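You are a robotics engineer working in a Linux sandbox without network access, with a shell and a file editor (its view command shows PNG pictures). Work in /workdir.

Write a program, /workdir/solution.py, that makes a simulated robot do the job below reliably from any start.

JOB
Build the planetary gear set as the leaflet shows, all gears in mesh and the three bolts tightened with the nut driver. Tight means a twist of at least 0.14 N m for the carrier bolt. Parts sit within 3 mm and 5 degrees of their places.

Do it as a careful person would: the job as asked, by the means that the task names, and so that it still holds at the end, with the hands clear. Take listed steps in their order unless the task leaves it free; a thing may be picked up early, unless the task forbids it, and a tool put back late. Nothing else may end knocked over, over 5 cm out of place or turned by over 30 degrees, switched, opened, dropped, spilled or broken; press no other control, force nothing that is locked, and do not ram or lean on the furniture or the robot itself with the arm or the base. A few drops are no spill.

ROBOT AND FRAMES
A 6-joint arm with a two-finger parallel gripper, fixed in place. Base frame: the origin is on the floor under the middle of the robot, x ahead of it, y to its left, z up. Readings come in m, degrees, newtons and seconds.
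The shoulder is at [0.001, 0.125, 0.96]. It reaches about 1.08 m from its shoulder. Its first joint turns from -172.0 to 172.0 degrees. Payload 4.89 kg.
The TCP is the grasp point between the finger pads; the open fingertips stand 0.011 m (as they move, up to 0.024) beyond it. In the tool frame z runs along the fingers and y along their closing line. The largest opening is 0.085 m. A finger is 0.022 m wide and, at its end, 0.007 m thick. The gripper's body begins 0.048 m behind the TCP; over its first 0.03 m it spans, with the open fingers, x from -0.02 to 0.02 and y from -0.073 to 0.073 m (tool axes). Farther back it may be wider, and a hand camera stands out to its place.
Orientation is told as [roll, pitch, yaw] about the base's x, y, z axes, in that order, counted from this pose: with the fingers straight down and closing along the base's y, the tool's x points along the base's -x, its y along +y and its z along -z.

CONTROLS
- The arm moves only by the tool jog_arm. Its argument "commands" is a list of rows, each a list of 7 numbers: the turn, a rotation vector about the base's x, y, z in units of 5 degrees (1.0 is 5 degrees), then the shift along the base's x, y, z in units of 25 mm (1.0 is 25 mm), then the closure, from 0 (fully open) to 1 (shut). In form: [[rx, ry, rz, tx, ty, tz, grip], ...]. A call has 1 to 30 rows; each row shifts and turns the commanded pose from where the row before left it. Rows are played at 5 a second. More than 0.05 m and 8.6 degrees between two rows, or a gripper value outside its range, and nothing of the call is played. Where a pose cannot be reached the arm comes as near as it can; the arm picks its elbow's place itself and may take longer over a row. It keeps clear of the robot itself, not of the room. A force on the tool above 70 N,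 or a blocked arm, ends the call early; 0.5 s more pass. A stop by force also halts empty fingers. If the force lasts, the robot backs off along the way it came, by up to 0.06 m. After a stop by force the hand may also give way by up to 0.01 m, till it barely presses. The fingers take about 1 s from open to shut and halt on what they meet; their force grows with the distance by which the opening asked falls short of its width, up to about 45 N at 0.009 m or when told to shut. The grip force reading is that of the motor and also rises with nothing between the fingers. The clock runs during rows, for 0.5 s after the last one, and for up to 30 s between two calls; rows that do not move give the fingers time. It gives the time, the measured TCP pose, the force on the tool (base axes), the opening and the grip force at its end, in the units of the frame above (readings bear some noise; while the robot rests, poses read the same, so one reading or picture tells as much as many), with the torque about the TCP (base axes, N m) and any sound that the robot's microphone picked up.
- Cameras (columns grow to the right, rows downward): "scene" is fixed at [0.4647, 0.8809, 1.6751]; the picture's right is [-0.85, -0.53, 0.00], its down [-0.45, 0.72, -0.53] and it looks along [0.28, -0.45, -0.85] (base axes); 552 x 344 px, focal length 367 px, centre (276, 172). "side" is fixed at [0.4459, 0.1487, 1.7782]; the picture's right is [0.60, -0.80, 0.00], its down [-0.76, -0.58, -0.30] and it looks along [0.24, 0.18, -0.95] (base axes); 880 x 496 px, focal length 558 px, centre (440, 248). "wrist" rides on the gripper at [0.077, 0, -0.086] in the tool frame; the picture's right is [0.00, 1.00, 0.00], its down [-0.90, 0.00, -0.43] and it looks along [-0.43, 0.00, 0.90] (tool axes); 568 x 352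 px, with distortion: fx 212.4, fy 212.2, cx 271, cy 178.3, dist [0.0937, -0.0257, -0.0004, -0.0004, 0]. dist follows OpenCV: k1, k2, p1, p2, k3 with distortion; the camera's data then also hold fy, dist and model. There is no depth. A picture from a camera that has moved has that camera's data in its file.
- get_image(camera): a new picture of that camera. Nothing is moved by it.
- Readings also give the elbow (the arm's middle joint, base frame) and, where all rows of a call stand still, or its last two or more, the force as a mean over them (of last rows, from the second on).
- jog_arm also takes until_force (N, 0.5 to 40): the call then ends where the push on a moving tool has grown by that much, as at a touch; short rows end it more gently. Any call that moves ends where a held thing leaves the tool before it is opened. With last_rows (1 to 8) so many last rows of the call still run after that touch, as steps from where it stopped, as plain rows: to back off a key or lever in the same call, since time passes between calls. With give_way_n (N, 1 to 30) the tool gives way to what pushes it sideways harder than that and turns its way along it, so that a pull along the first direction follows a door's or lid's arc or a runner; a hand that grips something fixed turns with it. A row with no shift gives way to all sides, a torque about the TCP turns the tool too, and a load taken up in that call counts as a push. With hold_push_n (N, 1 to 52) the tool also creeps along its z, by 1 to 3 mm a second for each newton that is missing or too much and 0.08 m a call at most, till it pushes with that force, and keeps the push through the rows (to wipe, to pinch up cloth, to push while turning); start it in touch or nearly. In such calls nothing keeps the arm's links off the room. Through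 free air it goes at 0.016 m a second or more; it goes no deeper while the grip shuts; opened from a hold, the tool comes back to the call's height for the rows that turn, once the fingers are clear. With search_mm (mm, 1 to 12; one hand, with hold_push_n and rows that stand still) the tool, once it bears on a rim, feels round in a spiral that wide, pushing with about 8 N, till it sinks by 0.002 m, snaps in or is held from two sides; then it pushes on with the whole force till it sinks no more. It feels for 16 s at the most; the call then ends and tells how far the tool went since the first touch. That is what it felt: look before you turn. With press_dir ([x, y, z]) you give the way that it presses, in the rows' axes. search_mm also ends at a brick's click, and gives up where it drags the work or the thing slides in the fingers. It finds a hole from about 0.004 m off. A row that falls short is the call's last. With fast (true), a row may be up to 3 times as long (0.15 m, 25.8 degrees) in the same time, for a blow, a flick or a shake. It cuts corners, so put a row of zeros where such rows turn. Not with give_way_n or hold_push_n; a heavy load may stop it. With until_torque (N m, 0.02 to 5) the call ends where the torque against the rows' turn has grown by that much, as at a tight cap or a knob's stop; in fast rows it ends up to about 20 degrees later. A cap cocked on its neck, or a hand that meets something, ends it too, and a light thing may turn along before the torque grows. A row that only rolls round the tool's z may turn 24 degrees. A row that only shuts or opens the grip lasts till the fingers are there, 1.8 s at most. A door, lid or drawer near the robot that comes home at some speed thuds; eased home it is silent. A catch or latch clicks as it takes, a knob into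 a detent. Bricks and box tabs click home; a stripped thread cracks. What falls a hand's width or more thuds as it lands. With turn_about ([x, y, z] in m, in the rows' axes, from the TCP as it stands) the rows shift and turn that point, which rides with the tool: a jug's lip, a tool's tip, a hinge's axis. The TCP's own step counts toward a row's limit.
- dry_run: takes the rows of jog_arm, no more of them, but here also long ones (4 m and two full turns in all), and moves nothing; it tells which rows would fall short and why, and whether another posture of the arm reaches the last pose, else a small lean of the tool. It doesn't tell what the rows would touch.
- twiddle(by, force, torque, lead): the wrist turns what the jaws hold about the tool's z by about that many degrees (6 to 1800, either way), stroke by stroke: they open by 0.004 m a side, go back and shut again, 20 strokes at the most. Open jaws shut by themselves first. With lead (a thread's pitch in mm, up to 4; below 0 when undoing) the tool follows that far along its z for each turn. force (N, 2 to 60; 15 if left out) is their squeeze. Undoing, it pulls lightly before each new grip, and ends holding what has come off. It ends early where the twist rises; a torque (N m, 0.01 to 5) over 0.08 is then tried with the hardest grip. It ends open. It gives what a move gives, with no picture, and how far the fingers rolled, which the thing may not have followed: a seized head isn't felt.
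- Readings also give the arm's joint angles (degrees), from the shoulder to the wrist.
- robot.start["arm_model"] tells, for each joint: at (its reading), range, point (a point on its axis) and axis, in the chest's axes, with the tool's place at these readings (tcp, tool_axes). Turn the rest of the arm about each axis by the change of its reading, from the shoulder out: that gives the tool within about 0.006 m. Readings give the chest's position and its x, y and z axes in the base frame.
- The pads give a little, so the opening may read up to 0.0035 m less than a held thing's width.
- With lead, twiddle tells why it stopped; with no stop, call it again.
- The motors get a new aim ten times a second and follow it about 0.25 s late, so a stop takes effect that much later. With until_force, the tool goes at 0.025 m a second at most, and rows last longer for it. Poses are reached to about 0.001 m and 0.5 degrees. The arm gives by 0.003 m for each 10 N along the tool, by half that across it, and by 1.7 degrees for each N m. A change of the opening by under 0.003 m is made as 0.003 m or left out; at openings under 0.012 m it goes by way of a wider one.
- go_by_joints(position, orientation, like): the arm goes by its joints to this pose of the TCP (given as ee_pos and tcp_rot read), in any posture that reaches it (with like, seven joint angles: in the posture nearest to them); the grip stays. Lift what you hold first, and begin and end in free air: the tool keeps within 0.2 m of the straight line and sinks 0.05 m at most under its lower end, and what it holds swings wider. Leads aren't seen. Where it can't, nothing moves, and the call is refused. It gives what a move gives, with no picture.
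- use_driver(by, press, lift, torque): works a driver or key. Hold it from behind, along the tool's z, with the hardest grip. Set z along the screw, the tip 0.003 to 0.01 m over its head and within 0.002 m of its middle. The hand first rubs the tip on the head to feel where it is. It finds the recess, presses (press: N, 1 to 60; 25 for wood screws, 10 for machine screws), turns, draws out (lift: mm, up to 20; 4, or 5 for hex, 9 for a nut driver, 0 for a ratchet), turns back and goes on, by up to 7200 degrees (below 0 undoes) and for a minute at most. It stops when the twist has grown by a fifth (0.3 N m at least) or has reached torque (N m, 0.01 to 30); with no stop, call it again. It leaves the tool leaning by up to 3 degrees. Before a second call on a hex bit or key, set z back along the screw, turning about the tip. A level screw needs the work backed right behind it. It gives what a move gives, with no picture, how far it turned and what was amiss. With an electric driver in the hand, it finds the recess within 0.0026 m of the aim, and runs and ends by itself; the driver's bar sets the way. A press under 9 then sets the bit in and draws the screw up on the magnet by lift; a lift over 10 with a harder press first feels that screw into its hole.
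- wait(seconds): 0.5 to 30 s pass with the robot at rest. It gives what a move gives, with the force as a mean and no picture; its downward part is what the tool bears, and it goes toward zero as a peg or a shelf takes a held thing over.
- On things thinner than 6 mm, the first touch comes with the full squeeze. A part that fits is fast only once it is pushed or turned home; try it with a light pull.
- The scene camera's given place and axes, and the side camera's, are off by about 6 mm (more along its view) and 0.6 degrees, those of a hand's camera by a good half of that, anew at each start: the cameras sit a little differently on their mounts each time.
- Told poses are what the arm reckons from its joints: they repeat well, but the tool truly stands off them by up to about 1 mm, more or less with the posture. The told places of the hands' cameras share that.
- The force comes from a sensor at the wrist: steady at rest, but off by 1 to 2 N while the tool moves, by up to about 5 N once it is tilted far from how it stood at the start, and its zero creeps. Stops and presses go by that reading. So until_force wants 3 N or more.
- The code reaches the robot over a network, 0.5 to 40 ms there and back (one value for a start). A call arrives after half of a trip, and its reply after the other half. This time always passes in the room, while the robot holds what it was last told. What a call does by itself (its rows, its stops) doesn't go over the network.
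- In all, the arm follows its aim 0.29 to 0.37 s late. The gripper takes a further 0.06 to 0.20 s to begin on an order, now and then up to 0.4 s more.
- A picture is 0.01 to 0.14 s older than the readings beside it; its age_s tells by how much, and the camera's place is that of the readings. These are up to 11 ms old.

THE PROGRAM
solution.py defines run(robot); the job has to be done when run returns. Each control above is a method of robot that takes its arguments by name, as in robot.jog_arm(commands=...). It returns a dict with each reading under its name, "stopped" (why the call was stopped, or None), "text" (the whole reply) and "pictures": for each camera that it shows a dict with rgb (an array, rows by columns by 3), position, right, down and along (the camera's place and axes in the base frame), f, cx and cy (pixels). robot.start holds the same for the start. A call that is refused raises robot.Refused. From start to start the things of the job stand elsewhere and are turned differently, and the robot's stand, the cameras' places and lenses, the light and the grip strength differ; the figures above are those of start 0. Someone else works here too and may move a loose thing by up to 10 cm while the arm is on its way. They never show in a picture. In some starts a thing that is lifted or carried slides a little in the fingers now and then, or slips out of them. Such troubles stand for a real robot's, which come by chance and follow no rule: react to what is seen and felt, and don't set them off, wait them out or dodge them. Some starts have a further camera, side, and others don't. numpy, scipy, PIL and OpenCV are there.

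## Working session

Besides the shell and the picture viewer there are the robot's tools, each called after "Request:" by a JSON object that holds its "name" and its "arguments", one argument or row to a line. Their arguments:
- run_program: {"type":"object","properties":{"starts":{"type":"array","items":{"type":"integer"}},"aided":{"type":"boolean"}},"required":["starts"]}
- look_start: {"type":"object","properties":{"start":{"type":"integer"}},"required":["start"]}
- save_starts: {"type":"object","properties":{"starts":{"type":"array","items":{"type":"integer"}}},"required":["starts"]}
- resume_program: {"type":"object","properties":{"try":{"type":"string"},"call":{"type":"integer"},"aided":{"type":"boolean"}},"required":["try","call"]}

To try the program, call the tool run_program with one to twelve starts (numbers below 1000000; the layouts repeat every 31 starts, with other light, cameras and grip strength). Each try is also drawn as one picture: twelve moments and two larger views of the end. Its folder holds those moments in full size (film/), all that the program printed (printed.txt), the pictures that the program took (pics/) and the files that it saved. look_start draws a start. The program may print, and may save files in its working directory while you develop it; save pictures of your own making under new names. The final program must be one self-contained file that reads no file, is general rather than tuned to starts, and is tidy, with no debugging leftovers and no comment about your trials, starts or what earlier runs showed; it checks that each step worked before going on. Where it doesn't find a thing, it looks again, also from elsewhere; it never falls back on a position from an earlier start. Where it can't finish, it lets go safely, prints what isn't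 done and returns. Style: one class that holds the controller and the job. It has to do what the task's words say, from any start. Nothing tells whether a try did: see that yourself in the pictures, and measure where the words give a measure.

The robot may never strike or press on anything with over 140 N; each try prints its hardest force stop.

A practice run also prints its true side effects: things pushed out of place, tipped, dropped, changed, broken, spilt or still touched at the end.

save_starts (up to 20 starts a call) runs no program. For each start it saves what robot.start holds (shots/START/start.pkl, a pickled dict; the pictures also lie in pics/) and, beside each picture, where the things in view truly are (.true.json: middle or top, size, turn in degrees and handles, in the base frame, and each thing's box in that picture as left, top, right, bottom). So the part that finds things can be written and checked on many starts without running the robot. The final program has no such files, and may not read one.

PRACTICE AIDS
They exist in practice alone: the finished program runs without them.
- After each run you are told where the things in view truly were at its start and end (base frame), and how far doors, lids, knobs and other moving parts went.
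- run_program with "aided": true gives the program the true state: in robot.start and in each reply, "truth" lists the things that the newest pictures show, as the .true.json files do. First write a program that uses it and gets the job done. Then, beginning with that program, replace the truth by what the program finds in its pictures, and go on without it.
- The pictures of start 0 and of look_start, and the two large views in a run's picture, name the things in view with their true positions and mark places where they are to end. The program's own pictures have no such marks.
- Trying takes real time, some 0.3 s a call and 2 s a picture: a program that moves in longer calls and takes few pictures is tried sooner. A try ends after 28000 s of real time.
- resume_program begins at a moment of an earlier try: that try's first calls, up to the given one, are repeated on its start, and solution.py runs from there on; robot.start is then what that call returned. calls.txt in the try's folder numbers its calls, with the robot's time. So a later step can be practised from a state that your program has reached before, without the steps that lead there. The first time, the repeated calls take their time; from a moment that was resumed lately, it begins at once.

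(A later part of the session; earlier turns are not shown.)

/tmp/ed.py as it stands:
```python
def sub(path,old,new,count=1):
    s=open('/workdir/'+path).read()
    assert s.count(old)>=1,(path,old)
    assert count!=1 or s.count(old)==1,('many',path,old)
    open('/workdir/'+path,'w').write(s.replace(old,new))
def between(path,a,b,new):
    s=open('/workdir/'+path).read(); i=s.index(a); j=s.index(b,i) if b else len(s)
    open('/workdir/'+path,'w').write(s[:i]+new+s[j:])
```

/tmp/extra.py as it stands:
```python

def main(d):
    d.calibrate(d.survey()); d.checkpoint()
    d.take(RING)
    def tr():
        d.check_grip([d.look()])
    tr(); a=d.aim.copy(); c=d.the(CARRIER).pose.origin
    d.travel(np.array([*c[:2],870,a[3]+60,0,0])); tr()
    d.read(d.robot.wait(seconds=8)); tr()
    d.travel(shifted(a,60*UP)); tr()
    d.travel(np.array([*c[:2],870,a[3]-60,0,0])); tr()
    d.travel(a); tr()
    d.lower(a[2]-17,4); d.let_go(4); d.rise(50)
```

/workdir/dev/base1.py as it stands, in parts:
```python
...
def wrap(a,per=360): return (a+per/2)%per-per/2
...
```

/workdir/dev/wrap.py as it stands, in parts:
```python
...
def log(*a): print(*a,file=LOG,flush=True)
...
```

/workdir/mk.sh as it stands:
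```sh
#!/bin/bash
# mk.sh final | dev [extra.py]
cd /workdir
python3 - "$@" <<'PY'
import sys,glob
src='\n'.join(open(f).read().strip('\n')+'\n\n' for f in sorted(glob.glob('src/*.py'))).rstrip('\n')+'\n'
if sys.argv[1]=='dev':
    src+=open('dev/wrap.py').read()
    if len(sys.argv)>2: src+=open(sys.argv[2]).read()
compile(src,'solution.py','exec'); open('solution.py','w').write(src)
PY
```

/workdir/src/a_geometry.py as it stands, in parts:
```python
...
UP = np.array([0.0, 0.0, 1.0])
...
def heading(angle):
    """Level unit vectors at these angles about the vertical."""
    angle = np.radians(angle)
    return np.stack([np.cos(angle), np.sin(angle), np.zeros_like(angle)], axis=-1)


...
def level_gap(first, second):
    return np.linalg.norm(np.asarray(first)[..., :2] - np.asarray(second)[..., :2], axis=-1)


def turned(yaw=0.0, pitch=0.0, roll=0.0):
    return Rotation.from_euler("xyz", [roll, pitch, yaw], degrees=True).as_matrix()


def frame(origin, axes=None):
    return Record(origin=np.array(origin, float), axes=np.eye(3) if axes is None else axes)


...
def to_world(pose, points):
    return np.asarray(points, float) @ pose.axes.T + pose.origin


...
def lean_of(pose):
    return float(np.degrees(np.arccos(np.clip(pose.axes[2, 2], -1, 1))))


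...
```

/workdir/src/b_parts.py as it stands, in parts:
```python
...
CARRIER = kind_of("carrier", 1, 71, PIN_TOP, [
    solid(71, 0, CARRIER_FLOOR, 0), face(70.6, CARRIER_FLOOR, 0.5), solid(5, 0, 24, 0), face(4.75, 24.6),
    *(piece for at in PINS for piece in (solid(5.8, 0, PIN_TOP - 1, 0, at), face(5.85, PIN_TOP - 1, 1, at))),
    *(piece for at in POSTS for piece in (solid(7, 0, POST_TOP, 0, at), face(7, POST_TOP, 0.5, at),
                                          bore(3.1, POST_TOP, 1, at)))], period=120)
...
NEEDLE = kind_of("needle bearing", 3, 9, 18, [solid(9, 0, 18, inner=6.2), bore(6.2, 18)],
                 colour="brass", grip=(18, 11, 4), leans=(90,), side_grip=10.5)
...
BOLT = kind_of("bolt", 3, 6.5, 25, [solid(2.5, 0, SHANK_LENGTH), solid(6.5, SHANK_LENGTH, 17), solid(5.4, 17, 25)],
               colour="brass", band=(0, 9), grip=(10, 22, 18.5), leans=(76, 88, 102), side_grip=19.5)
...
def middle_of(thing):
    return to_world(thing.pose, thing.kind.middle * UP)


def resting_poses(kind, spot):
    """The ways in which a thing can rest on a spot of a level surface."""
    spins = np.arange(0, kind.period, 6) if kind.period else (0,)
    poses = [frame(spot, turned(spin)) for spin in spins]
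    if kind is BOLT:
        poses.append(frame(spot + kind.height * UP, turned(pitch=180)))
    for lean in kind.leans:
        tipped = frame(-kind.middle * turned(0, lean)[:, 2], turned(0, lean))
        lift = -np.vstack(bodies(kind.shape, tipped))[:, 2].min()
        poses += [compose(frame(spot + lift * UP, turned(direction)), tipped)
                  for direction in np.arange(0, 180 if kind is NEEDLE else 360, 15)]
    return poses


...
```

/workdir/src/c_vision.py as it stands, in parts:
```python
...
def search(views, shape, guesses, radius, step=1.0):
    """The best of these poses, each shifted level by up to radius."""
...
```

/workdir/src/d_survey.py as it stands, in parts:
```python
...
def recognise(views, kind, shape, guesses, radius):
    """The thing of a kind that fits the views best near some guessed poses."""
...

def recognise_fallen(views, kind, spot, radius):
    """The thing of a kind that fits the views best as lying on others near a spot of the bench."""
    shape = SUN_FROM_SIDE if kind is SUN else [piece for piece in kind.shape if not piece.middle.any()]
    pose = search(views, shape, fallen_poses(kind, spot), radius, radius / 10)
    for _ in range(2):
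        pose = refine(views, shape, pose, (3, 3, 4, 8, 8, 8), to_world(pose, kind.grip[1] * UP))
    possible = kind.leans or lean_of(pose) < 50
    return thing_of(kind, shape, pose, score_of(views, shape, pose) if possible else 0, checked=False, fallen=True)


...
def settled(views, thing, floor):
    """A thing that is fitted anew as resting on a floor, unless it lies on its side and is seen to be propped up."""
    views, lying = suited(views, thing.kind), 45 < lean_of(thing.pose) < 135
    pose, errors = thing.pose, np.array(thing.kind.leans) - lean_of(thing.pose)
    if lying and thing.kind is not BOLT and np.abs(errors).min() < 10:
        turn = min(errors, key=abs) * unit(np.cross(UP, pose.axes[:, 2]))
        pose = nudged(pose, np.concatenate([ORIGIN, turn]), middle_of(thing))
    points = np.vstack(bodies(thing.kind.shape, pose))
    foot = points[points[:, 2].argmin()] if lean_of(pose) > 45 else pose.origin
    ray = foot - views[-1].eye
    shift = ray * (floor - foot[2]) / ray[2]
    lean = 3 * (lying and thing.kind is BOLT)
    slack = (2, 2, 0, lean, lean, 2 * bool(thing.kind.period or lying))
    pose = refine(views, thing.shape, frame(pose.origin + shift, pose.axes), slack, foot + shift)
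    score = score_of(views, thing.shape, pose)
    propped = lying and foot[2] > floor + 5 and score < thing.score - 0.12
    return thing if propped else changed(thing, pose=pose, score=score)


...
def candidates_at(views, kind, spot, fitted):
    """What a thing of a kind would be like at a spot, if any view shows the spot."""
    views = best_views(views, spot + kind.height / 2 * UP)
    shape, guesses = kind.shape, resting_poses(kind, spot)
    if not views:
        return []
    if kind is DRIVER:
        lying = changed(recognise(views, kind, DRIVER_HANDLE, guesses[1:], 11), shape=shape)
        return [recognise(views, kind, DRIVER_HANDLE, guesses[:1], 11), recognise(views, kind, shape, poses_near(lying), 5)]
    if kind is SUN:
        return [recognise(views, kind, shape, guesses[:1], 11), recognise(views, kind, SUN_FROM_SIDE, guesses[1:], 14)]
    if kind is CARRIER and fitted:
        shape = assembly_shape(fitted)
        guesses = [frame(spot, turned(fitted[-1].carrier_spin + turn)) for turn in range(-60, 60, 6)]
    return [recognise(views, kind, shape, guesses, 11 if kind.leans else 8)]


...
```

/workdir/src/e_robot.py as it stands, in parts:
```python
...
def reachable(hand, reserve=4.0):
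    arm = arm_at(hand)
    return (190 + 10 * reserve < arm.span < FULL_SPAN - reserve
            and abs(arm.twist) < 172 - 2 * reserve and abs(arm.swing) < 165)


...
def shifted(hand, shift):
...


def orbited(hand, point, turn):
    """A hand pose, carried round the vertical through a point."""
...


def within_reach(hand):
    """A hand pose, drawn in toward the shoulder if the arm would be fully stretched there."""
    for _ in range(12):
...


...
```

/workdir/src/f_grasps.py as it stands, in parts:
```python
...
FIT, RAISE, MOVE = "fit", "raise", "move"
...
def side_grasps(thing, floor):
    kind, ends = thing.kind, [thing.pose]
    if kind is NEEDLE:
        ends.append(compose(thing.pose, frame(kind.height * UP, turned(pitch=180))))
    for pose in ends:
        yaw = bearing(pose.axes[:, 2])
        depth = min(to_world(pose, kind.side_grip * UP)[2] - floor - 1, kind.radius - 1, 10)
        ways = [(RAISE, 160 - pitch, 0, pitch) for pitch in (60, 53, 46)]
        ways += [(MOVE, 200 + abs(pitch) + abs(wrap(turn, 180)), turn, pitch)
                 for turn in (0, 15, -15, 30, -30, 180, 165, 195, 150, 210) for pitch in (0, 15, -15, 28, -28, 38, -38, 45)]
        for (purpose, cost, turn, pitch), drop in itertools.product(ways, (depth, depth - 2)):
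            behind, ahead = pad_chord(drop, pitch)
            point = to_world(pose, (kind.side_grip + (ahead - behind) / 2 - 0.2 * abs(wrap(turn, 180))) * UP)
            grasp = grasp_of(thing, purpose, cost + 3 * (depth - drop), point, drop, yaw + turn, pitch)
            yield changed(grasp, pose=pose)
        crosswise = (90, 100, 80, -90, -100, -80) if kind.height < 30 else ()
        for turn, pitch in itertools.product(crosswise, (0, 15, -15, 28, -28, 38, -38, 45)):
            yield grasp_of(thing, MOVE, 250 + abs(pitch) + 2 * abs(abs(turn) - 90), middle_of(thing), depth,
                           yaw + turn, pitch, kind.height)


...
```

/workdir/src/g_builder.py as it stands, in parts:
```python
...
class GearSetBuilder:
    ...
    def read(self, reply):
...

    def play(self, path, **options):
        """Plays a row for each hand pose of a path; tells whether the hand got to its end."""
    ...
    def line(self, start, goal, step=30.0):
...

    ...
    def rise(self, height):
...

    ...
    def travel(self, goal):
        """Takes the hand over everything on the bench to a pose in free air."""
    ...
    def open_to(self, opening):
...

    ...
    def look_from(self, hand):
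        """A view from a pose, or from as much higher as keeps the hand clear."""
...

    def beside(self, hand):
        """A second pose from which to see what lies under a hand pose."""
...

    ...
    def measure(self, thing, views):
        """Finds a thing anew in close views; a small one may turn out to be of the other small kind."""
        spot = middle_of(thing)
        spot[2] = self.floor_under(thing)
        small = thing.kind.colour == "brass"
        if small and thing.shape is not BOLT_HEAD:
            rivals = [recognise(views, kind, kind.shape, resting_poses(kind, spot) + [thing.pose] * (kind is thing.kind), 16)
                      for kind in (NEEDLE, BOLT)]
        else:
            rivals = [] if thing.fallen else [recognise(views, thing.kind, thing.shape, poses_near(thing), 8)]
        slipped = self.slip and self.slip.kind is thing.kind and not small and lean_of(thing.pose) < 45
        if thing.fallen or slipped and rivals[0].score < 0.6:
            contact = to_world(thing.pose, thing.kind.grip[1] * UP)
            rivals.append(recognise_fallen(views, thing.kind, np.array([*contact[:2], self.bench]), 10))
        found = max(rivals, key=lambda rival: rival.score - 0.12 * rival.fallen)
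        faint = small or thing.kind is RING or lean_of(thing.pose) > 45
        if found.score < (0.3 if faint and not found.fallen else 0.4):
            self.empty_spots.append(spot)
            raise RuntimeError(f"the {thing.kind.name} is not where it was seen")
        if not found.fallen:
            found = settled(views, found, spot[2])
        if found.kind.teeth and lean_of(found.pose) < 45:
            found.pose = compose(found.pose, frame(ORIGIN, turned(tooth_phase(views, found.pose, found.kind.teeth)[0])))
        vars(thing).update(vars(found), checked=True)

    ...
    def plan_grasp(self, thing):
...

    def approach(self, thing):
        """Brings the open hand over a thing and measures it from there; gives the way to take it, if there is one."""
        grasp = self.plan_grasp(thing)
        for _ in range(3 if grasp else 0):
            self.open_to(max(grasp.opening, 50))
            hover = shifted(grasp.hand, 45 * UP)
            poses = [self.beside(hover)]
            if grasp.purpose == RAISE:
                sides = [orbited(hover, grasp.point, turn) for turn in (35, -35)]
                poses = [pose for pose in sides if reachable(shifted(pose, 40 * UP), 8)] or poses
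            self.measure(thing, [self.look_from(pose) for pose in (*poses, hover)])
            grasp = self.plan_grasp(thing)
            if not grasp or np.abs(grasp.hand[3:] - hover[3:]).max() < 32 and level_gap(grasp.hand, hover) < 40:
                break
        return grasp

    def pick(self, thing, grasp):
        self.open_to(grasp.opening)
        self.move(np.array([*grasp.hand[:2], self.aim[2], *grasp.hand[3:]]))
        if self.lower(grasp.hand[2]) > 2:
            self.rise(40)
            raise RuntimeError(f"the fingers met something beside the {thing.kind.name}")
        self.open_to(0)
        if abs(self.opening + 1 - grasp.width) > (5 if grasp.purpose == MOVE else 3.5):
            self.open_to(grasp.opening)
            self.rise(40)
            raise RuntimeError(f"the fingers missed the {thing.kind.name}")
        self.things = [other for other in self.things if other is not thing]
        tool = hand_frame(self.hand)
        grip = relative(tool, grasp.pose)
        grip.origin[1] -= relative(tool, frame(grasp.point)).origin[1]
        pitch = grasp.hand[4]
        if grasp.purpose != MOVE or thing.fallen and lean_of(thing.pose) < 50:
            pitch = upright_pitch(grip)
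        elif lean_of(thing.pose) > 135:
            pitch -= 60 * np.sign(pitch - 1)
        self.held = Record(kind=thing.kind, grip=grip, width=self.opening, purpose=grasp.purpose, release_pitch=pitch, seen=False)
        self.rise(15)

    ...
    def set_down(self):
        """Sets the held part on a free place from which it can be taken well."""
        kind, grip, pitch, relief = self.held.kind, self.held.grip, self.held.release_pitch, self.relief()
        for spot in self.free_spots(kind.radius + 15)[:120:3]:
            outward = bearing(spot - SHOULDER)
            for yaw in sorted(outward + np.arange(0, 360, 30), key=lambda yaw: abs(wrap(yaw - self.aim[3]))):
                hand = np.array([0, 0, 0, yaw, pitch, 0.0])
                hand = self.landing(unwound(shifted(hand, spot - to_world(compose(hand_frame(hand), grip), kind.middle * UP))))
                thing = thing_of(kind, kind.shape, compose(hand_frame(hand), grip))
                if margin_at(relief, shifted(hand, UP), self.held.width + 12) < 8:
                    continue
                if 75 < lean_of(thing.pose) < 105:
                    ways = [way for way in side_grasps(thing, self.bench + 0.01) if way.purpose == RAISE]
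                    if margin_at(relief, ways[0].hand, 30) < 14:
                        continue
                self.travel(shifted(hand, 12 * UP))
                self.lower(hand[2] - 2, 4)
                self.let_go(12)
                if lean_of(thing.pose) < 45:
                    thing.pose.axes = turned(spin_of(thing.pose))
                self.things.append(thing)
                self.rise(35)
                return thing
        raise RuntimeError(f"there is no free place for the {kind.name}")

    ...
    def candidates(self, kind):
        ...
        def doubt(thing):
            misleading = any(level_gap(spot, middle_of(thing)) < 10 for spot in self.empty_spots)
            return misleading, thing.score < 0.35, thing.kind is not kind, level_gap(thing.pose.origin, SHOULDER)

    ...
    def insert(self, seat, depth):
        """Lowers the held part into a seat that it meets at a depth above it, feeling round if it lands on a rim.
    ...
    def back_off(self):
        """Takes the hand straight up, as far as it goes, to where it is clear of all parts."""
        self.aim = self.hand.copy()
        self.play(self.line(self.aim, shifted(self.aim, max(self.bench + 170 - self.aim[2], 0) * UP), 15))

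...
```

```bash
cd /workdir && python3 - <<'E'
import re,glob
for f in sorted(glob.glob('runs/0*/log.txt')):
    if int(f.split('/')[1][:3])<25: continue
    L=open(f).read().split('\n')
    for i,l in enumerate(L):
        if l.startswith('PICK') and 'bolt move' in l:
            m=[x for x in L[:i] if x.startswith('MEASURE')][-1]
            nxt=[x for x in L[i+1:] if not x.startswith('   #') and not x.startswith('ODD')][0]
            ops=[re.search(r'op ([\d.]+)',x).group(1) for x in L[i+4:i+8] if x.startswith('   #')]
            print(f.split('/')[1],l[5:9],l[l.index('cost'):],re.search(r'\[.*?\]',m).group(0),re.search('lean.*?spin \S+',m).group(0),ops,'->',nxt[:52] if 'TROUBLE' in nxt else 'ok')
E
grep '#47[5-9] ' runs/030_start150/log.txt | cut -c1-170;  grep '#56[1-5] ' runs/030_start4/log.txt | cut -c1-170
```

```text
025_start11 #414 cost 200.1 [754.91 502.4  768.29  38.86   0.     0.  ] 22 [741.25 491.39 745.73] lean 77.1 spin 36.2 ['10.0', '10.0', '10.0', '10.0'] -> ok
025_start11 #672 cost 200.1 [748.85  82.33 765.22  12.     0.     0.  ] 22 [748.85  82.33 752.68] lean 180.0 spin 180.0 ['12.9', '12.9', '12.9', '12.9'] -> ok
025_start12 #328 cost 200.5 [743.13 279.96 767.16  46.58   0.     0.  ] 22 [730.9  267.03 745.98] lean 81.5 spin 47.6 ['9.9', '9.9', '9.9', '9.9'] -> ok
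025_start12 #379 cost 201.1 [730.11 345.68 768.25 -27.12   0.     0.  ] 22 [714.52 353.66 745.59] lean 76.7 spin -27.2 ['9.9', '9.9', '9.9', '9.9'] -> TROUBLE #395 RuntimeError('the bolt is not where it 
025_start13 #399 cost 200.3 [790.   473.76 765.96  49.92   0.     0.  ] 22 [778.52 460.12 744.91] lean 82.0 spin 50.6 ['21.8', '21.8'] -> ok
025_start13 #454 cost 215.6 [882.67 407.92 767.99  33.31 -15.     0.  ] 22 [872.05 400.94 744.91] lean 81.9 spin 29.2 ['21.8', '21.8'] -> ok
025_start15 #416 cost 200.2 [487.53 152.4  765.21  29.75   0.     0.  ] 22 [471.91 143.47 745.92] lean 87.6 spin 30.9 ['10.0', '10.0', '10.0', '10.0'] -> ok
025_start2 #317 cost 200.3 [512.88 196.98 766.33  39.67   0.     0.  ] 22 [526.66 208.42 745.99] lean 84.2 spin -134.2 ['9.9', '9.9', '9.9', '9.9'] -> ok
025_start3 #343 cost 200.3 [607.19 240.81 766.73  11.08   0.     0.  ] 22 [624.69 244.24 745.77] lean 82.2 spin -164.7 ['10.0', '10.0', '10.0', '10.0'] -> ok
025_start3 #396 cost 217.0 [710.55 648.2  769.02 -29.02 -15.     0.  ] 22 [699.48 654.35 745.69] lean 81.1 spin -29.5 ['10.0', '10.0', '10.0', '10.0'] -> ok
025_start3 #460 cost 200.8 [717.73 525.06 767.71  -0.57   0.     0.  ] 22 [700.12 525.24 745.43] lean 78.0 spin 0.3 ['10.0', '10.0', '10.0', '10.0'] -> ok
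025_start3 #511 cost 244.9 [766.4  630.23 767.41 -29.2  -28.     0.  ] 22 [778.63 620.24 746.19] lean 88.1 spin 119.0 ['12.7', '12.7', '12.7', '12.7'] -> ok
025_start7 #322 cost 205.7 [566.5  359.51 767.07  -1.86   0.     0.  ] 22 [548.86 360.08 745.02] lean 78.7 spin 0.7 ['10.1', '10.1', '10.1', '10.1'] -> ok
025_start7 #383 cost 200.3 [538.15 444.34 765.75  26.     0.     0.  ] 22 [522.05 436.49 745.46] lean 84.4 spin 31.5 ['10.1', '10.1', '10.1', '10.1'] -> ok
025_start7 #436 cost 201.1 [780.32 332.   765.   -29.12   0.     0.  ] 22 [796.03 323.25 745.67] lean 87.5 spin 150.0 ['10.1', '10.1', '10.1', '10.1'] -> ok
025_start7 #498 cost 200.9 [670.39 534.98 767.54  -2.86   0.     0.  ] 22 [652.9  535.86 744.85] lean 76.6 spin 0.0 ['10.1', '10.1', '10.1', '10.1'] -> ok
026_start10 #348 cost 200.2 [504.64 512.49 766.83  40.03   0.     0.  ] 22 [518.26 523.93 745.52] lean 81.1 spin -136.8 ['9.9', '9.9', '9.9', '9.9'] -> ok
026_start12 #337 cost 200.5 [743.18 279.82 767.37  45.9    0.     0.  ] 22 [730.79 267.03 746.25] lean 81.7 spin 49.1 ['9.9', '9.9', '9.9', '9.9'] -> ok
026_start12 #389 cost 201.1 [730.33 345.79 768.49 -26.67   0.     0.  ] 22 [714.67 353.66 745.85] lean 76.8 spin -29.0 ['9.9', '9.9', '9.9', '9.9'] -> ok
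026_start13 #354 cost 200.4 [789.39 473.74 768.06  51.09   0.     0.  ] 22 [778.53 460.29 744.52] lean 73.8 spin 45.7 ['9.9', '9.9', '9.9', '9.9'] -> ok
026_start13 #368 cost 200.0 [701.48 533.22 768.91  39.81   0.     0.  ] 22 [688.32 522.25 744.85] lean 72.1 spin 34.6 ['0.0', '22.1', '22.1'] -> TROUBLE #374 RuntimeError('the fingers missed the bo
026_start13 #417 cost 200.0 [701.31 535.01 763.99  38.74   0.     0.  ] 22 [687.28 523.75 745.06] lean 88.7 spin 8.8 ['11.2', '11.2', '11.2', '11.2'] -> ok
026_start13 #498 cost 215.7 [882.53 407.9  767.56  35.66 -15.     0.  ] 22 [872.2  400.48 744.62] lean 82.4 spin 29.9 ['9.9', '9.9', '9.9', '9.9'] -> ok
026_start16 #620 cost 262.7 [516.4  529.48 764.02  86.7    0.     0.  ] 37 [516.4  529.48 745.88] lean 85.2 spin 1.3 ['26.0', '26.0', '26.0', '26.0'] -> ok
026_start16 #733 cost 220.6 [450.82 536.95 765.3   26.27   0.     0.  ] 22 [436.13 534.03 746.01] lean 87.1 spin 18.6 ['10.4', '10.4', '10.0', '10.0'] -> ok
026_start2 #322 cost 200.4 [513.13 196.79 767.75  41.93   0.     0.  ] 22 [526.35 208.67 746.34] lean 80.8 spin -134.0 ['9.9', '9.9', '9.9', '9.9'] -> ok
026_start3 #295 cost 200.3 [606.63 240.96 767.23  10.52   0.     0.  ] 22 [624.12 244.21 745.98] lean 81.3 spin -167.9 ['10.0', '10.0', '10.0', '10.0'] -> ok
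026_start3 #347 cost 244.9 [766.28 630.55 767.62 -29.58 -28.     0.  ] 22 [778.44 620.48 746.51] lean 88.8 spin 116.6 ['12.7', '12.7', '12.7', '12.7'] -> ok
026_start3 #407 cost 217.0 [710.4  648.19 769.56 -29.14 -15.     0.  ] 22 [699.39 654.33 745.88] lean 80.0 spin -30.5 ['10.0', '10.0', '10.0', '10.0'] -> ok
029_start13 #355 cost 200.3 [790.8  473.83 762.59  45.92   0.     0.  ] 22 [778.36 460.99 745.65] lean 96.7 spin -136.1 ['9.9', '9.9', '9.9', '9.9'] -> ok
029_start13 #436 cost 215.6 [882.98 407.97 764.83  32.75 -15.     0.  ] 22 [872.3  401.09 745.76] lean 95.9 spin -146.9 ['9.9', '9.9', '9.9', '9.9'] -> ok
029_start17 #393 cost 219.4 [558.41 560.17 771.95 -22.92   0.     0.  ] 22 [542.81 566.77 745.33] lean 70.2 spin -28.6 ['0.0', '22.1', '22.1'] -> TROUBLE #399 RuntimeError('the fingers missed the bo
029_start17 #436 cost 249.2 [555.54 564.46 767.25 -11.68  15.     0.  ] 22 [545.19 569.32 746.13] lean 99.5 spin 151.7 ['12.9', '12.9', '12.9', '12.9'] -> ok
029_start17 #490 cost 240.6 [879.04 425.11 767.37  34.84 -28.     0.  ] 22 [872.28 420.4  744.75] lean 82.7 spin 32.4 ['9.9', '9.9', '9.9', '9.9'] -> ok
029_start20 #376 cost 200.2 [579.27 349.19 766.61  21.58   0.     0.  ] 22 [595.74 355.7  744.84] lean 79.6 spin -147.1 ['10.0', '10.0', '10.0', '10.0'] -> ok
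029_start20 #449 cost 228.6 [800.01 642.13 767.38  34.41 -28.     0.  ] 22 [793.16 637.44 745.22] lean 84.6 spin 36.1 ['10.0', '10.0', '10.0', '10.0'] -> ok
029_start22 #452 cost 235.3 [535.71 739.61 766.7   70.7    0.     0.  ] 16 [527.39 727.41 745.54] lean 79.9 spin 51.4 ['13.0', '13.0', '13.0', '13.0'] -> ok
029_start23 #373 cost 200.3 [538.7  380.95 766.21  25.07   0.     0.  ] 22 [554.84 388.5  745.15] lean 81.9 spin -148.1 ['9.9', '9.9', '9.9', '9.9'] -> ok
029_start23 #793 cost 227.9 [597.07 561.78 775.28   0.    15.     0.  ] 22 [596.3  561.78 760.71] lean 180.0 spin 180.0 ['12.5', '12.5', '12.5', '12.5'] -> ok
029_start25 #362 cost 215.6 [918.5  369.92 767.94  29.05 -15.     0.  ] 22 [938.68 381.13 746.18] lean 86.2 spin -149.0 ['9.9', '9.9', '9.9', '9.9'] -> ok
029_start25 #416 cost 251.4 [912.94 516.79 767.68  74.05 -38.     0.  ] 22 [911.54 511.91 745.97] lean 83.2 spin 70.5 ['9.9', '9.9', '9.9', '9.9'] -> ok
029_start6 #368 cost 206.6 [ 643.45 -517.12  763.95 -121.97    0.      0.  ] 22 [ 652.96 -501.88  746.32] lean 93.4 spin 64.2 ['10.0', '10.0', '10.0', '10.0'] -> ok
029_start6 #423 cost 200.3 [ 804.01 -405.67  767.74  -13.17    0.      0.  ] 22 [ 786.95 -401.68  745.09] lean 76.8 spin -13.7 ['10.0', '10.0', '10.0', '10.0'] -> ok
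030_start142 #436 cost 200.5 [447.46 374.9  765.72  17.4    0.     0.  ] 22 [464.6  380.27 745.95] lean 86.1 spin -166.5 ['10.1', '10.1', '10.1', '10.1'] -> ok
030_start142 #489 cost 200.3 [445.99 527.12 764.69  37.81   0.     0.  ] 22 [431.76 516.09 746.23] lean 90.3 spin -126.9 ['10.1', '10.1', '9.7', '9.7'] -> ok
030_start142 #546 cost 200.4 [314.6  841.41 765.69  54.66   0.     0.  ] 22 [324.99 856.07 745.96] lean 86.2 spin -118.2 ['10.1', '10.1', '10.1', '10.1'] -> ok
030_start150 #376 cost 200.3 [548.56 535.31 767.41  64.6    0.     0.  ] 22 [541.01 519.42 745.08] lean 77.8 spin 62.4 ['9.9', '9.9', '9.9', '9.9'] -> ok
030_start150 #474 cost 215.6 [867.62 421.76 767.12  34.17 -15.     0.  ] 22 [886.73 434.74 745.81] lean 87.6 spin -149.3 ['0.0', '22.1', '22.1'] -> TROUBLE #480 RuntimeError('the fingers missed the bo
030_start150 #567 cost 225.6 [920.21 491.73 782.39  24.   -25.     0.  ] 22 [924.6  493.68 751.96] lean 0.0 spin 0.0 ['22.1'] -> TROUBLE #569 RuntimeError('the arm was stopped on it
030_start151 #315 cost 200.2 [572.61 154.39 766.7    5.     0.     0.  ] 22 [590.38 155.94 745.72] lean 82.2 spin 176.2 ['10.1', '10.1', '10.1', '10.1'] -> ok
030_start19 #468 cost 200.1 [524.81 561.72 766.74  55.5    0.     0.  ] 22 [534.9  576.39 745.58] lean 81.6 spin -119.3 ['10.0', '10.0', '10.0', '10.0'] -> ok
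030_start28 #335 cost 228.1 [523.64 622.45 766.49  -0.    15.     0.  ] 22 [522.86 622.45 751.92] lean 180.0 spin 180.0 ['12.7', '12.7', '12.7', '12.7'] -> ok
030_start28 #397 cost 218.6 [843.7  340.47 766.21  53.8    0.     0.  ] 22 [833.07 325.95 746.  ] lean 91.3 spin -154.6 ['10.1', '10.1', '0.0'] -> TROUBLE #403 RuntimeError('the bolt slipped out of t
030_start28 #442 cost 200.6 [807.01 287.12 768.8   -8.26   0.     0.  ] 22 [789.89 289.61 745.28] lean 73.9 spin -4.6 ['10.1', '10.1', '10.1', '10.1'] -> ok
030_start28 #456 cost 200.7 [827.2  284.5  766.76 -13.47   0.     0.  ] 22 [809.94 288.64 745.25] lean 80.5 spin -14.8 ['11.2', '11.2', '11.2', '10.1'] -> ok
030_start28 #647 cost 201.8 [808.18 374.02 766.3  -62.56   0.     0.  ] 22 [799.96 389.85 745.4 ] lean 82.4 spin -60.6 ['10.1', '10.1', '10.1', '10.1'] -> ok
030_start4 #486 cost 200.7 [476.17 685.7  763.72  94.38   0.     0.  ] 22 [477.55 667.78 746.03] lean 93.2 spin -92.8 ['10.0', '10.0', '10.0', '10.0'] -> ok
030_start4 #546 cost 200.8 [802.6  493.51 769.61  -8.06   0.     0.  ] 22 [819.55 491.11 745.52] lean 72.0 spin 165.7 ['10.0', '10.0', '10.0', '10.0'] -> ok
030_start4 #560 cost 200.6 [781.73 341.7  771.9   -4.73   0.     0.  ] 22 [798.27 340.33 746.42] lean 67.3 spin 169.6 ['0.0', '22.0', '22.0'] -> TROUBLE #566 RuntimeError('the fingers missed the bo
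030_start4 #605 cost 200.6 [781.77 341.46 764.67  -5.17   0.     0.  ] 22 [799.7  339.84 745.7 ] lean 88.6 spin -175.6 ['10.0', '10.0', '10.0', '10.0'] -> ok
   #475 jog 1  t=868 [876.3 427.9 825.8] [23.8 -7.9 -0.2] F [-0.6, -0.5, 0.3] M [0.08, -0.04, -0.01] op 21.6 0.0    
   #476 jog 3  t=869 [867.2 421.4 825.5] [ 34.1 -15.1  -0.2] F [-0.3, -0.9, -0.1] M [0.15, -0.01, 0.0] op 21.6 0.0    
   #477 jog 20 {'until_force': 5.0} t=874 [867.4 422.  767.5] [ 34.  -15.   -0.2] F [-1.2, -0.7, 0.4] M [0.12, -0.14, -0.01] op 21.6 0.0    
   #478 jog 1  t=875 [867.4 422.  767.6] [ 34.1 -15.   -0.2] F [-1.2, -0.6, 0.4] M [0.1, -0.14, -0.02] op 0.0 29.8    
   #479 jog 1  t=876 [868.2 421.1 767.7] [ 34.1 -15.   -0.2] F [-0.8, -1.3, 0.2] M [0.2, -0.07, 0.02] op 22.1 0.0    
   #561 jog 1  t=1041 [783.5 341.8 814.1] [-5.2  0.3 -0.2] F [-0.8, 0.9, 1.1] M [-0.15, -0.1, 0.0] op 21.6 0.1    
   #562 jog 2  t=1042 [781.5 342.2 814. ] [-4.7  0.3 -0.2] F [-0.7, 0.6, 0.7] M [-0.1, -0.09, -0.01] op 21.6 0.0    
   #563 jog 15 {'until_force': 5.0} t=1045 [781.3 342.1 772.3] [-4.7  0.3 -0.2] F [0.0, 0.9, 0.7] M [-0.15, 0.02, 0.02] op 21.6 0.1    
   #564 jog 1  t=1047 [781.6 342.1 774.4] [-4.7  0.1 -0.2] F [-1.2, 0.9, 4.7] M [-0.19, -0.12, 0.02] op 0.0 27.0    
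   #565 jog 1  t=1048 [781.5 342.1 774.6] [-4.7  0.3 -0.2] F [-0.7, 1.2, 0.6] M [-0.19, -0.06, 0.0] op 22.0 0.0    <stdin>:10: SyntaxWarning: invalid escape sequence '\S'
```

```bash
cd /workdir && python3 - <<'E'
import sys; sys.path.insert(0,'dev')
from ed import *
sub('src/b_parts.py','        poses.append(frame(spot + kind.height * UP, turned(pitch=180)))','        poses = [frame(spot + kind.height * UP, turned(pitch=180))]')
sub('src/d_survey.py','''def recognise_fallen(views''','''def recognise_small(views, kind, spot, radius, guesses=()):
    """The needle bearing or bolt that fits the views best near a spot.

    The head of a lying bolt can pass for a bolt that stands on its tip, so that is the last resort.
    """
    found = recognise(views, kind, kind.shape, [*resting_poses(kind, spot), *guesses], radius)
    if kind is BOLT and found.score < 0.36:
        on_tip = recognise(views, kind, kind.shape, [frame(spot)], radius)
        return on_tip if on_tip.score > found.score + 0.2 else found
    return found


def recognise_fallen(views''')
sub('src/d_survey.py','''    if kind is CARRIER and fitted:
        shape''','''    if kind.colour == "brass":
        return [recognise_small(views, kind, spot, 11)]
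    if kind is CARRIER and fitted:
        shape''')
sub('src/d_survey.py','''    return [recognise(views, kind, shape, guesses, 11 if kind.leans else 8)]''','''    return [recognise(views, kind, shape, guesses, 8)]''')
sub('src/d_survey.py','''    if lying and thing.kind is not BOLT and np.abs(errors).min() < 10:''','''    if lying and (thing.kind is not BOLT or errors.min() > 0) and np.abs(errors).min() < 10:''')
sub('src/g_builder.py','''            rivals = [recognise(views, kind, kind.shape, resting_poses(kind, spot) + [thing.pose] * (kind is thing.kind), 16)
                      for kind in (NEEDLE, BOLT)]''','''            rivals = [recognise_small(views, kind, spot, 16, [thing.pose] * (kind is thing.kind and lean_of(thing.pose) > 45))
                      for kind in (NEEDLE, BOLT)]''')
between('src/g_builder.py','''        grasp = self.plan_grasp(thing)
        for _ in range(3 if grasp else 0):''','''    def pick(self''','''        grasp, seen = self.plan_grasp(thing), []
        for last in (False, False, True) if grasp else ():
            self.open_to(max(grasp.opening, 50))
            hover = shifted(grasp.hand, 45 * UP)
            turns = (35, -35) if grasp.purpose == RAISE else (70, -70) if self.has_misled(thing) else ()
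            sides = [orbited(hover, grasp.point, turn) for turn in turns]
            sides = [pose for pose in sides if reachable(shifted(pose, 40 * UP), 8)] or [self.beside(hover)]
            views = [self.look_from(pose) for pose in (*sides, hover)]
            seen += views
            self.measure(thing, seen if last else views)
            grasp = self.plan_grasp(thing)
            if not grasp or np.abs(grasp.hand[3:] - hover[3:]).max() < 32 and level_gap(grasp.hand, hover) < 40:
                break
            if last:
                self.travel(shifted(grasp.hand, 45 * UP))
        return grasp

    def has_misled(self, thing):
        """Whether a thing was missed or looked for in vain at the place of this one."""
        return any(level_gap(spot, middle_of(thing)) < 10 for spot in self.empty_spots)

''')
sub('src/g_builder.py','''            misleading = any(level_gap(spot, middle_of(thing)) < 10 for spot in self.empty_spots)
            return misleading, thing.score''','''            return self.has_misled(thing), thing.score''')
sub('src/g_builder.py','''            self.open_to(grasp.opening)
            self.rise(40)
            raise RuntimeError(f"the fingers missed''','''            self.empty_spots.append(middle_of(thing))
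            self.open_to(grasp.opening)
            self.rise(40)
            raise RuntimeError(f"the fingers missed''')
sub('src/g_builder.py','if 75 < lean_of(thing.pose) < 105:','if 55 < lean_of(thing.pose) < 115:')
sub('src/g_builder.py','''        """Takes the hand straight up, as far as it goes, to where it is clear of all parts."""
        self.aim = self.hand.copy()
        self.play(self.line(self.aim, shifted(self.aim, max(self.bench + 170 - self.aim[2], 0) * UP), 15))''','''        """Takes the hand up to where it is clear of all parts, and draws it in if the arm is at full stretch."""
        self.aim = self.hand.copy()
        way = self.line(self.aim, shifted(self.aim, max(self.bench + 170 - self.aim[2], 0) * UP), 15)
        self.play([within_reach(hand) for hand in way])''')
sub('src/f_grasps.py','''        depth = min(to_world(pose, kind.side_grip * UP)[2] - floor - 1, kind.radius - 1, 10)''','''        edge = to_world(pose, kind.side_grip * UP)
        depth = min(edge[2] - floor - 1, kind.radius - 0.5, 10)''')
sub('src/f_grasps.py','''            point = to_world(pose, (kind.side_grip + (ahead - behind) / 2 - 0.2 * abs(wrap(turn, 180))) * UP)''','''            point = edge + ((ahead - behind) / 2 - 2 * (purpose == MOVE) - 0.2 * abs(wrap(turn, 180))) * heading(yaw)''')
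E
cat dev/ed.py; sed -n '/def approach/,/def pick/p' src/g_builder.py; cat dev/res.sh; grep '^CK' runs/030_start{14,21,150,4,28}/log.txt | tr '\n' ' ' | sed 's/runs.030_//g; s/.log.txt:CK//g'
```

```text
def sub(path,old,new,count=1):
    s=open('/workdir/'+path).read()
    assert s.count(old)>=1,(path,old)
    assert count!=1 or s.count(old)==1,('many',path,old)
    open('/workdir/'+path,'w').write(s.replace(old,new))
def between(path,a,b,new):
    s=open('/workdir/'+path).read(); i=s.index(a); j=s.index(b,i) if b else len(s)
    open('/workdir/'+path,'w').write(s[:i]+new+s[j:])
    def approach(self, thing):
        """Brings the open hand over a thing and measures it from there; gives the way to take it, if there is one."""
        grasp, seen = self.plan_grasp(thing), []
        for last in (False, False, True) if grasp else ():
            self.open_to(max(grasp.opening, 50))
            hover = shifted(grasp.hand, 45 * UP)
            turns = (35, -35) if grasp.purpose == RAISE else (70, -70) if self.has_misled(thing) else ()
            sides = [orbited(hover, grasp.point, turn) for turn in turns]
            sides = [pose for pose in sides if reachable(shifted(pose, 40 * UP), 8)] or [self.beside(hover)]
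            views = [self.look_from(pose) for pose in (*sides, hover)]
            seen += views
            self.measure(thing, seen if last else views)
            grasp = self.plan_grasp(thing)
            if not grasp or np.abs(grasp.hand[3:] - hover[3:]).max() < 32 and level_gap(grasp.hand, hover) < 40:
                break
            if last:
                self.travel(shifted(grasp.hand, 45 * UP))
        return grasp

    def has_misled(self, thing):
        """Whether a thing was missed or looked for in vain at the place of this one."""
        return any(level_gap(spot, middle_of(thing)) < 10 for spot in self.empty_spots)

    def pick(self, thing, grasp):
#!/bin/bash
# res.sh RUN CALL [extra body file]: dev build which resumes from a checkpoint
cd /workdir; R=runs/$1; { echo; echo "def main(d):"; echo "    d.restore('/workdir/$R/ck$2.pkl')"; if [ -n "$3" ]; then sed 's/^/    /' $3; else echo "    d.build()"; fi; } > /tmp/extra.py; ./mk.sh dev /tmp/extra.py; echo $R
start14 40 start14 59 start14 78 start14 97 start14 116 start14 135 start14 156 start14 175 start14 238 start14 257 start14 276 start14 309 start14 335 start14 368 start21 51 start21 70 start21 90 start21 109 start21 130 start21 149 start21 168 start21 211 start21 230 start21 249 start21 268 start21 287 start21 313 start21 346 start150 43 start150 62 start150 81 start150 102 start150 121 start150 140 start150 159 start150 198 start150 218 start150 237 start150 298 start150 317 start150 338 start150 371 start150 425 start150 464 start4 41 start4 60 start4 79 start4 98 start4 122 start4 162 start4 261 start4 295 start4 314 start4 333 start4 352 start4 371 start4 392 start4 425 start4 481 start4 541 start4 669 start4 716 start4 755 start4 796 start4 812 start4 831 start28 46 start28 65 start28 84 start28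 103 start28 122 start28 142 start28 177 start28 212 start28 231 start28 252 start28 271 start28 290 start28 311 start28 330 start28 392 start28 632 start28 696 start28 807 start28 853 start28 969 start28 986 start28 1005 
```

```bash
cd /workdir && ./mk.sh dev; nproc; free -m | head -2; df -h /workdir | tail -1
```

```text
2
               total        used        free      shared  buff/cache   available
Mem:            3984         330        3697          13         160        3653
/dev/vda        252G  4.7G   77G   6% /
```

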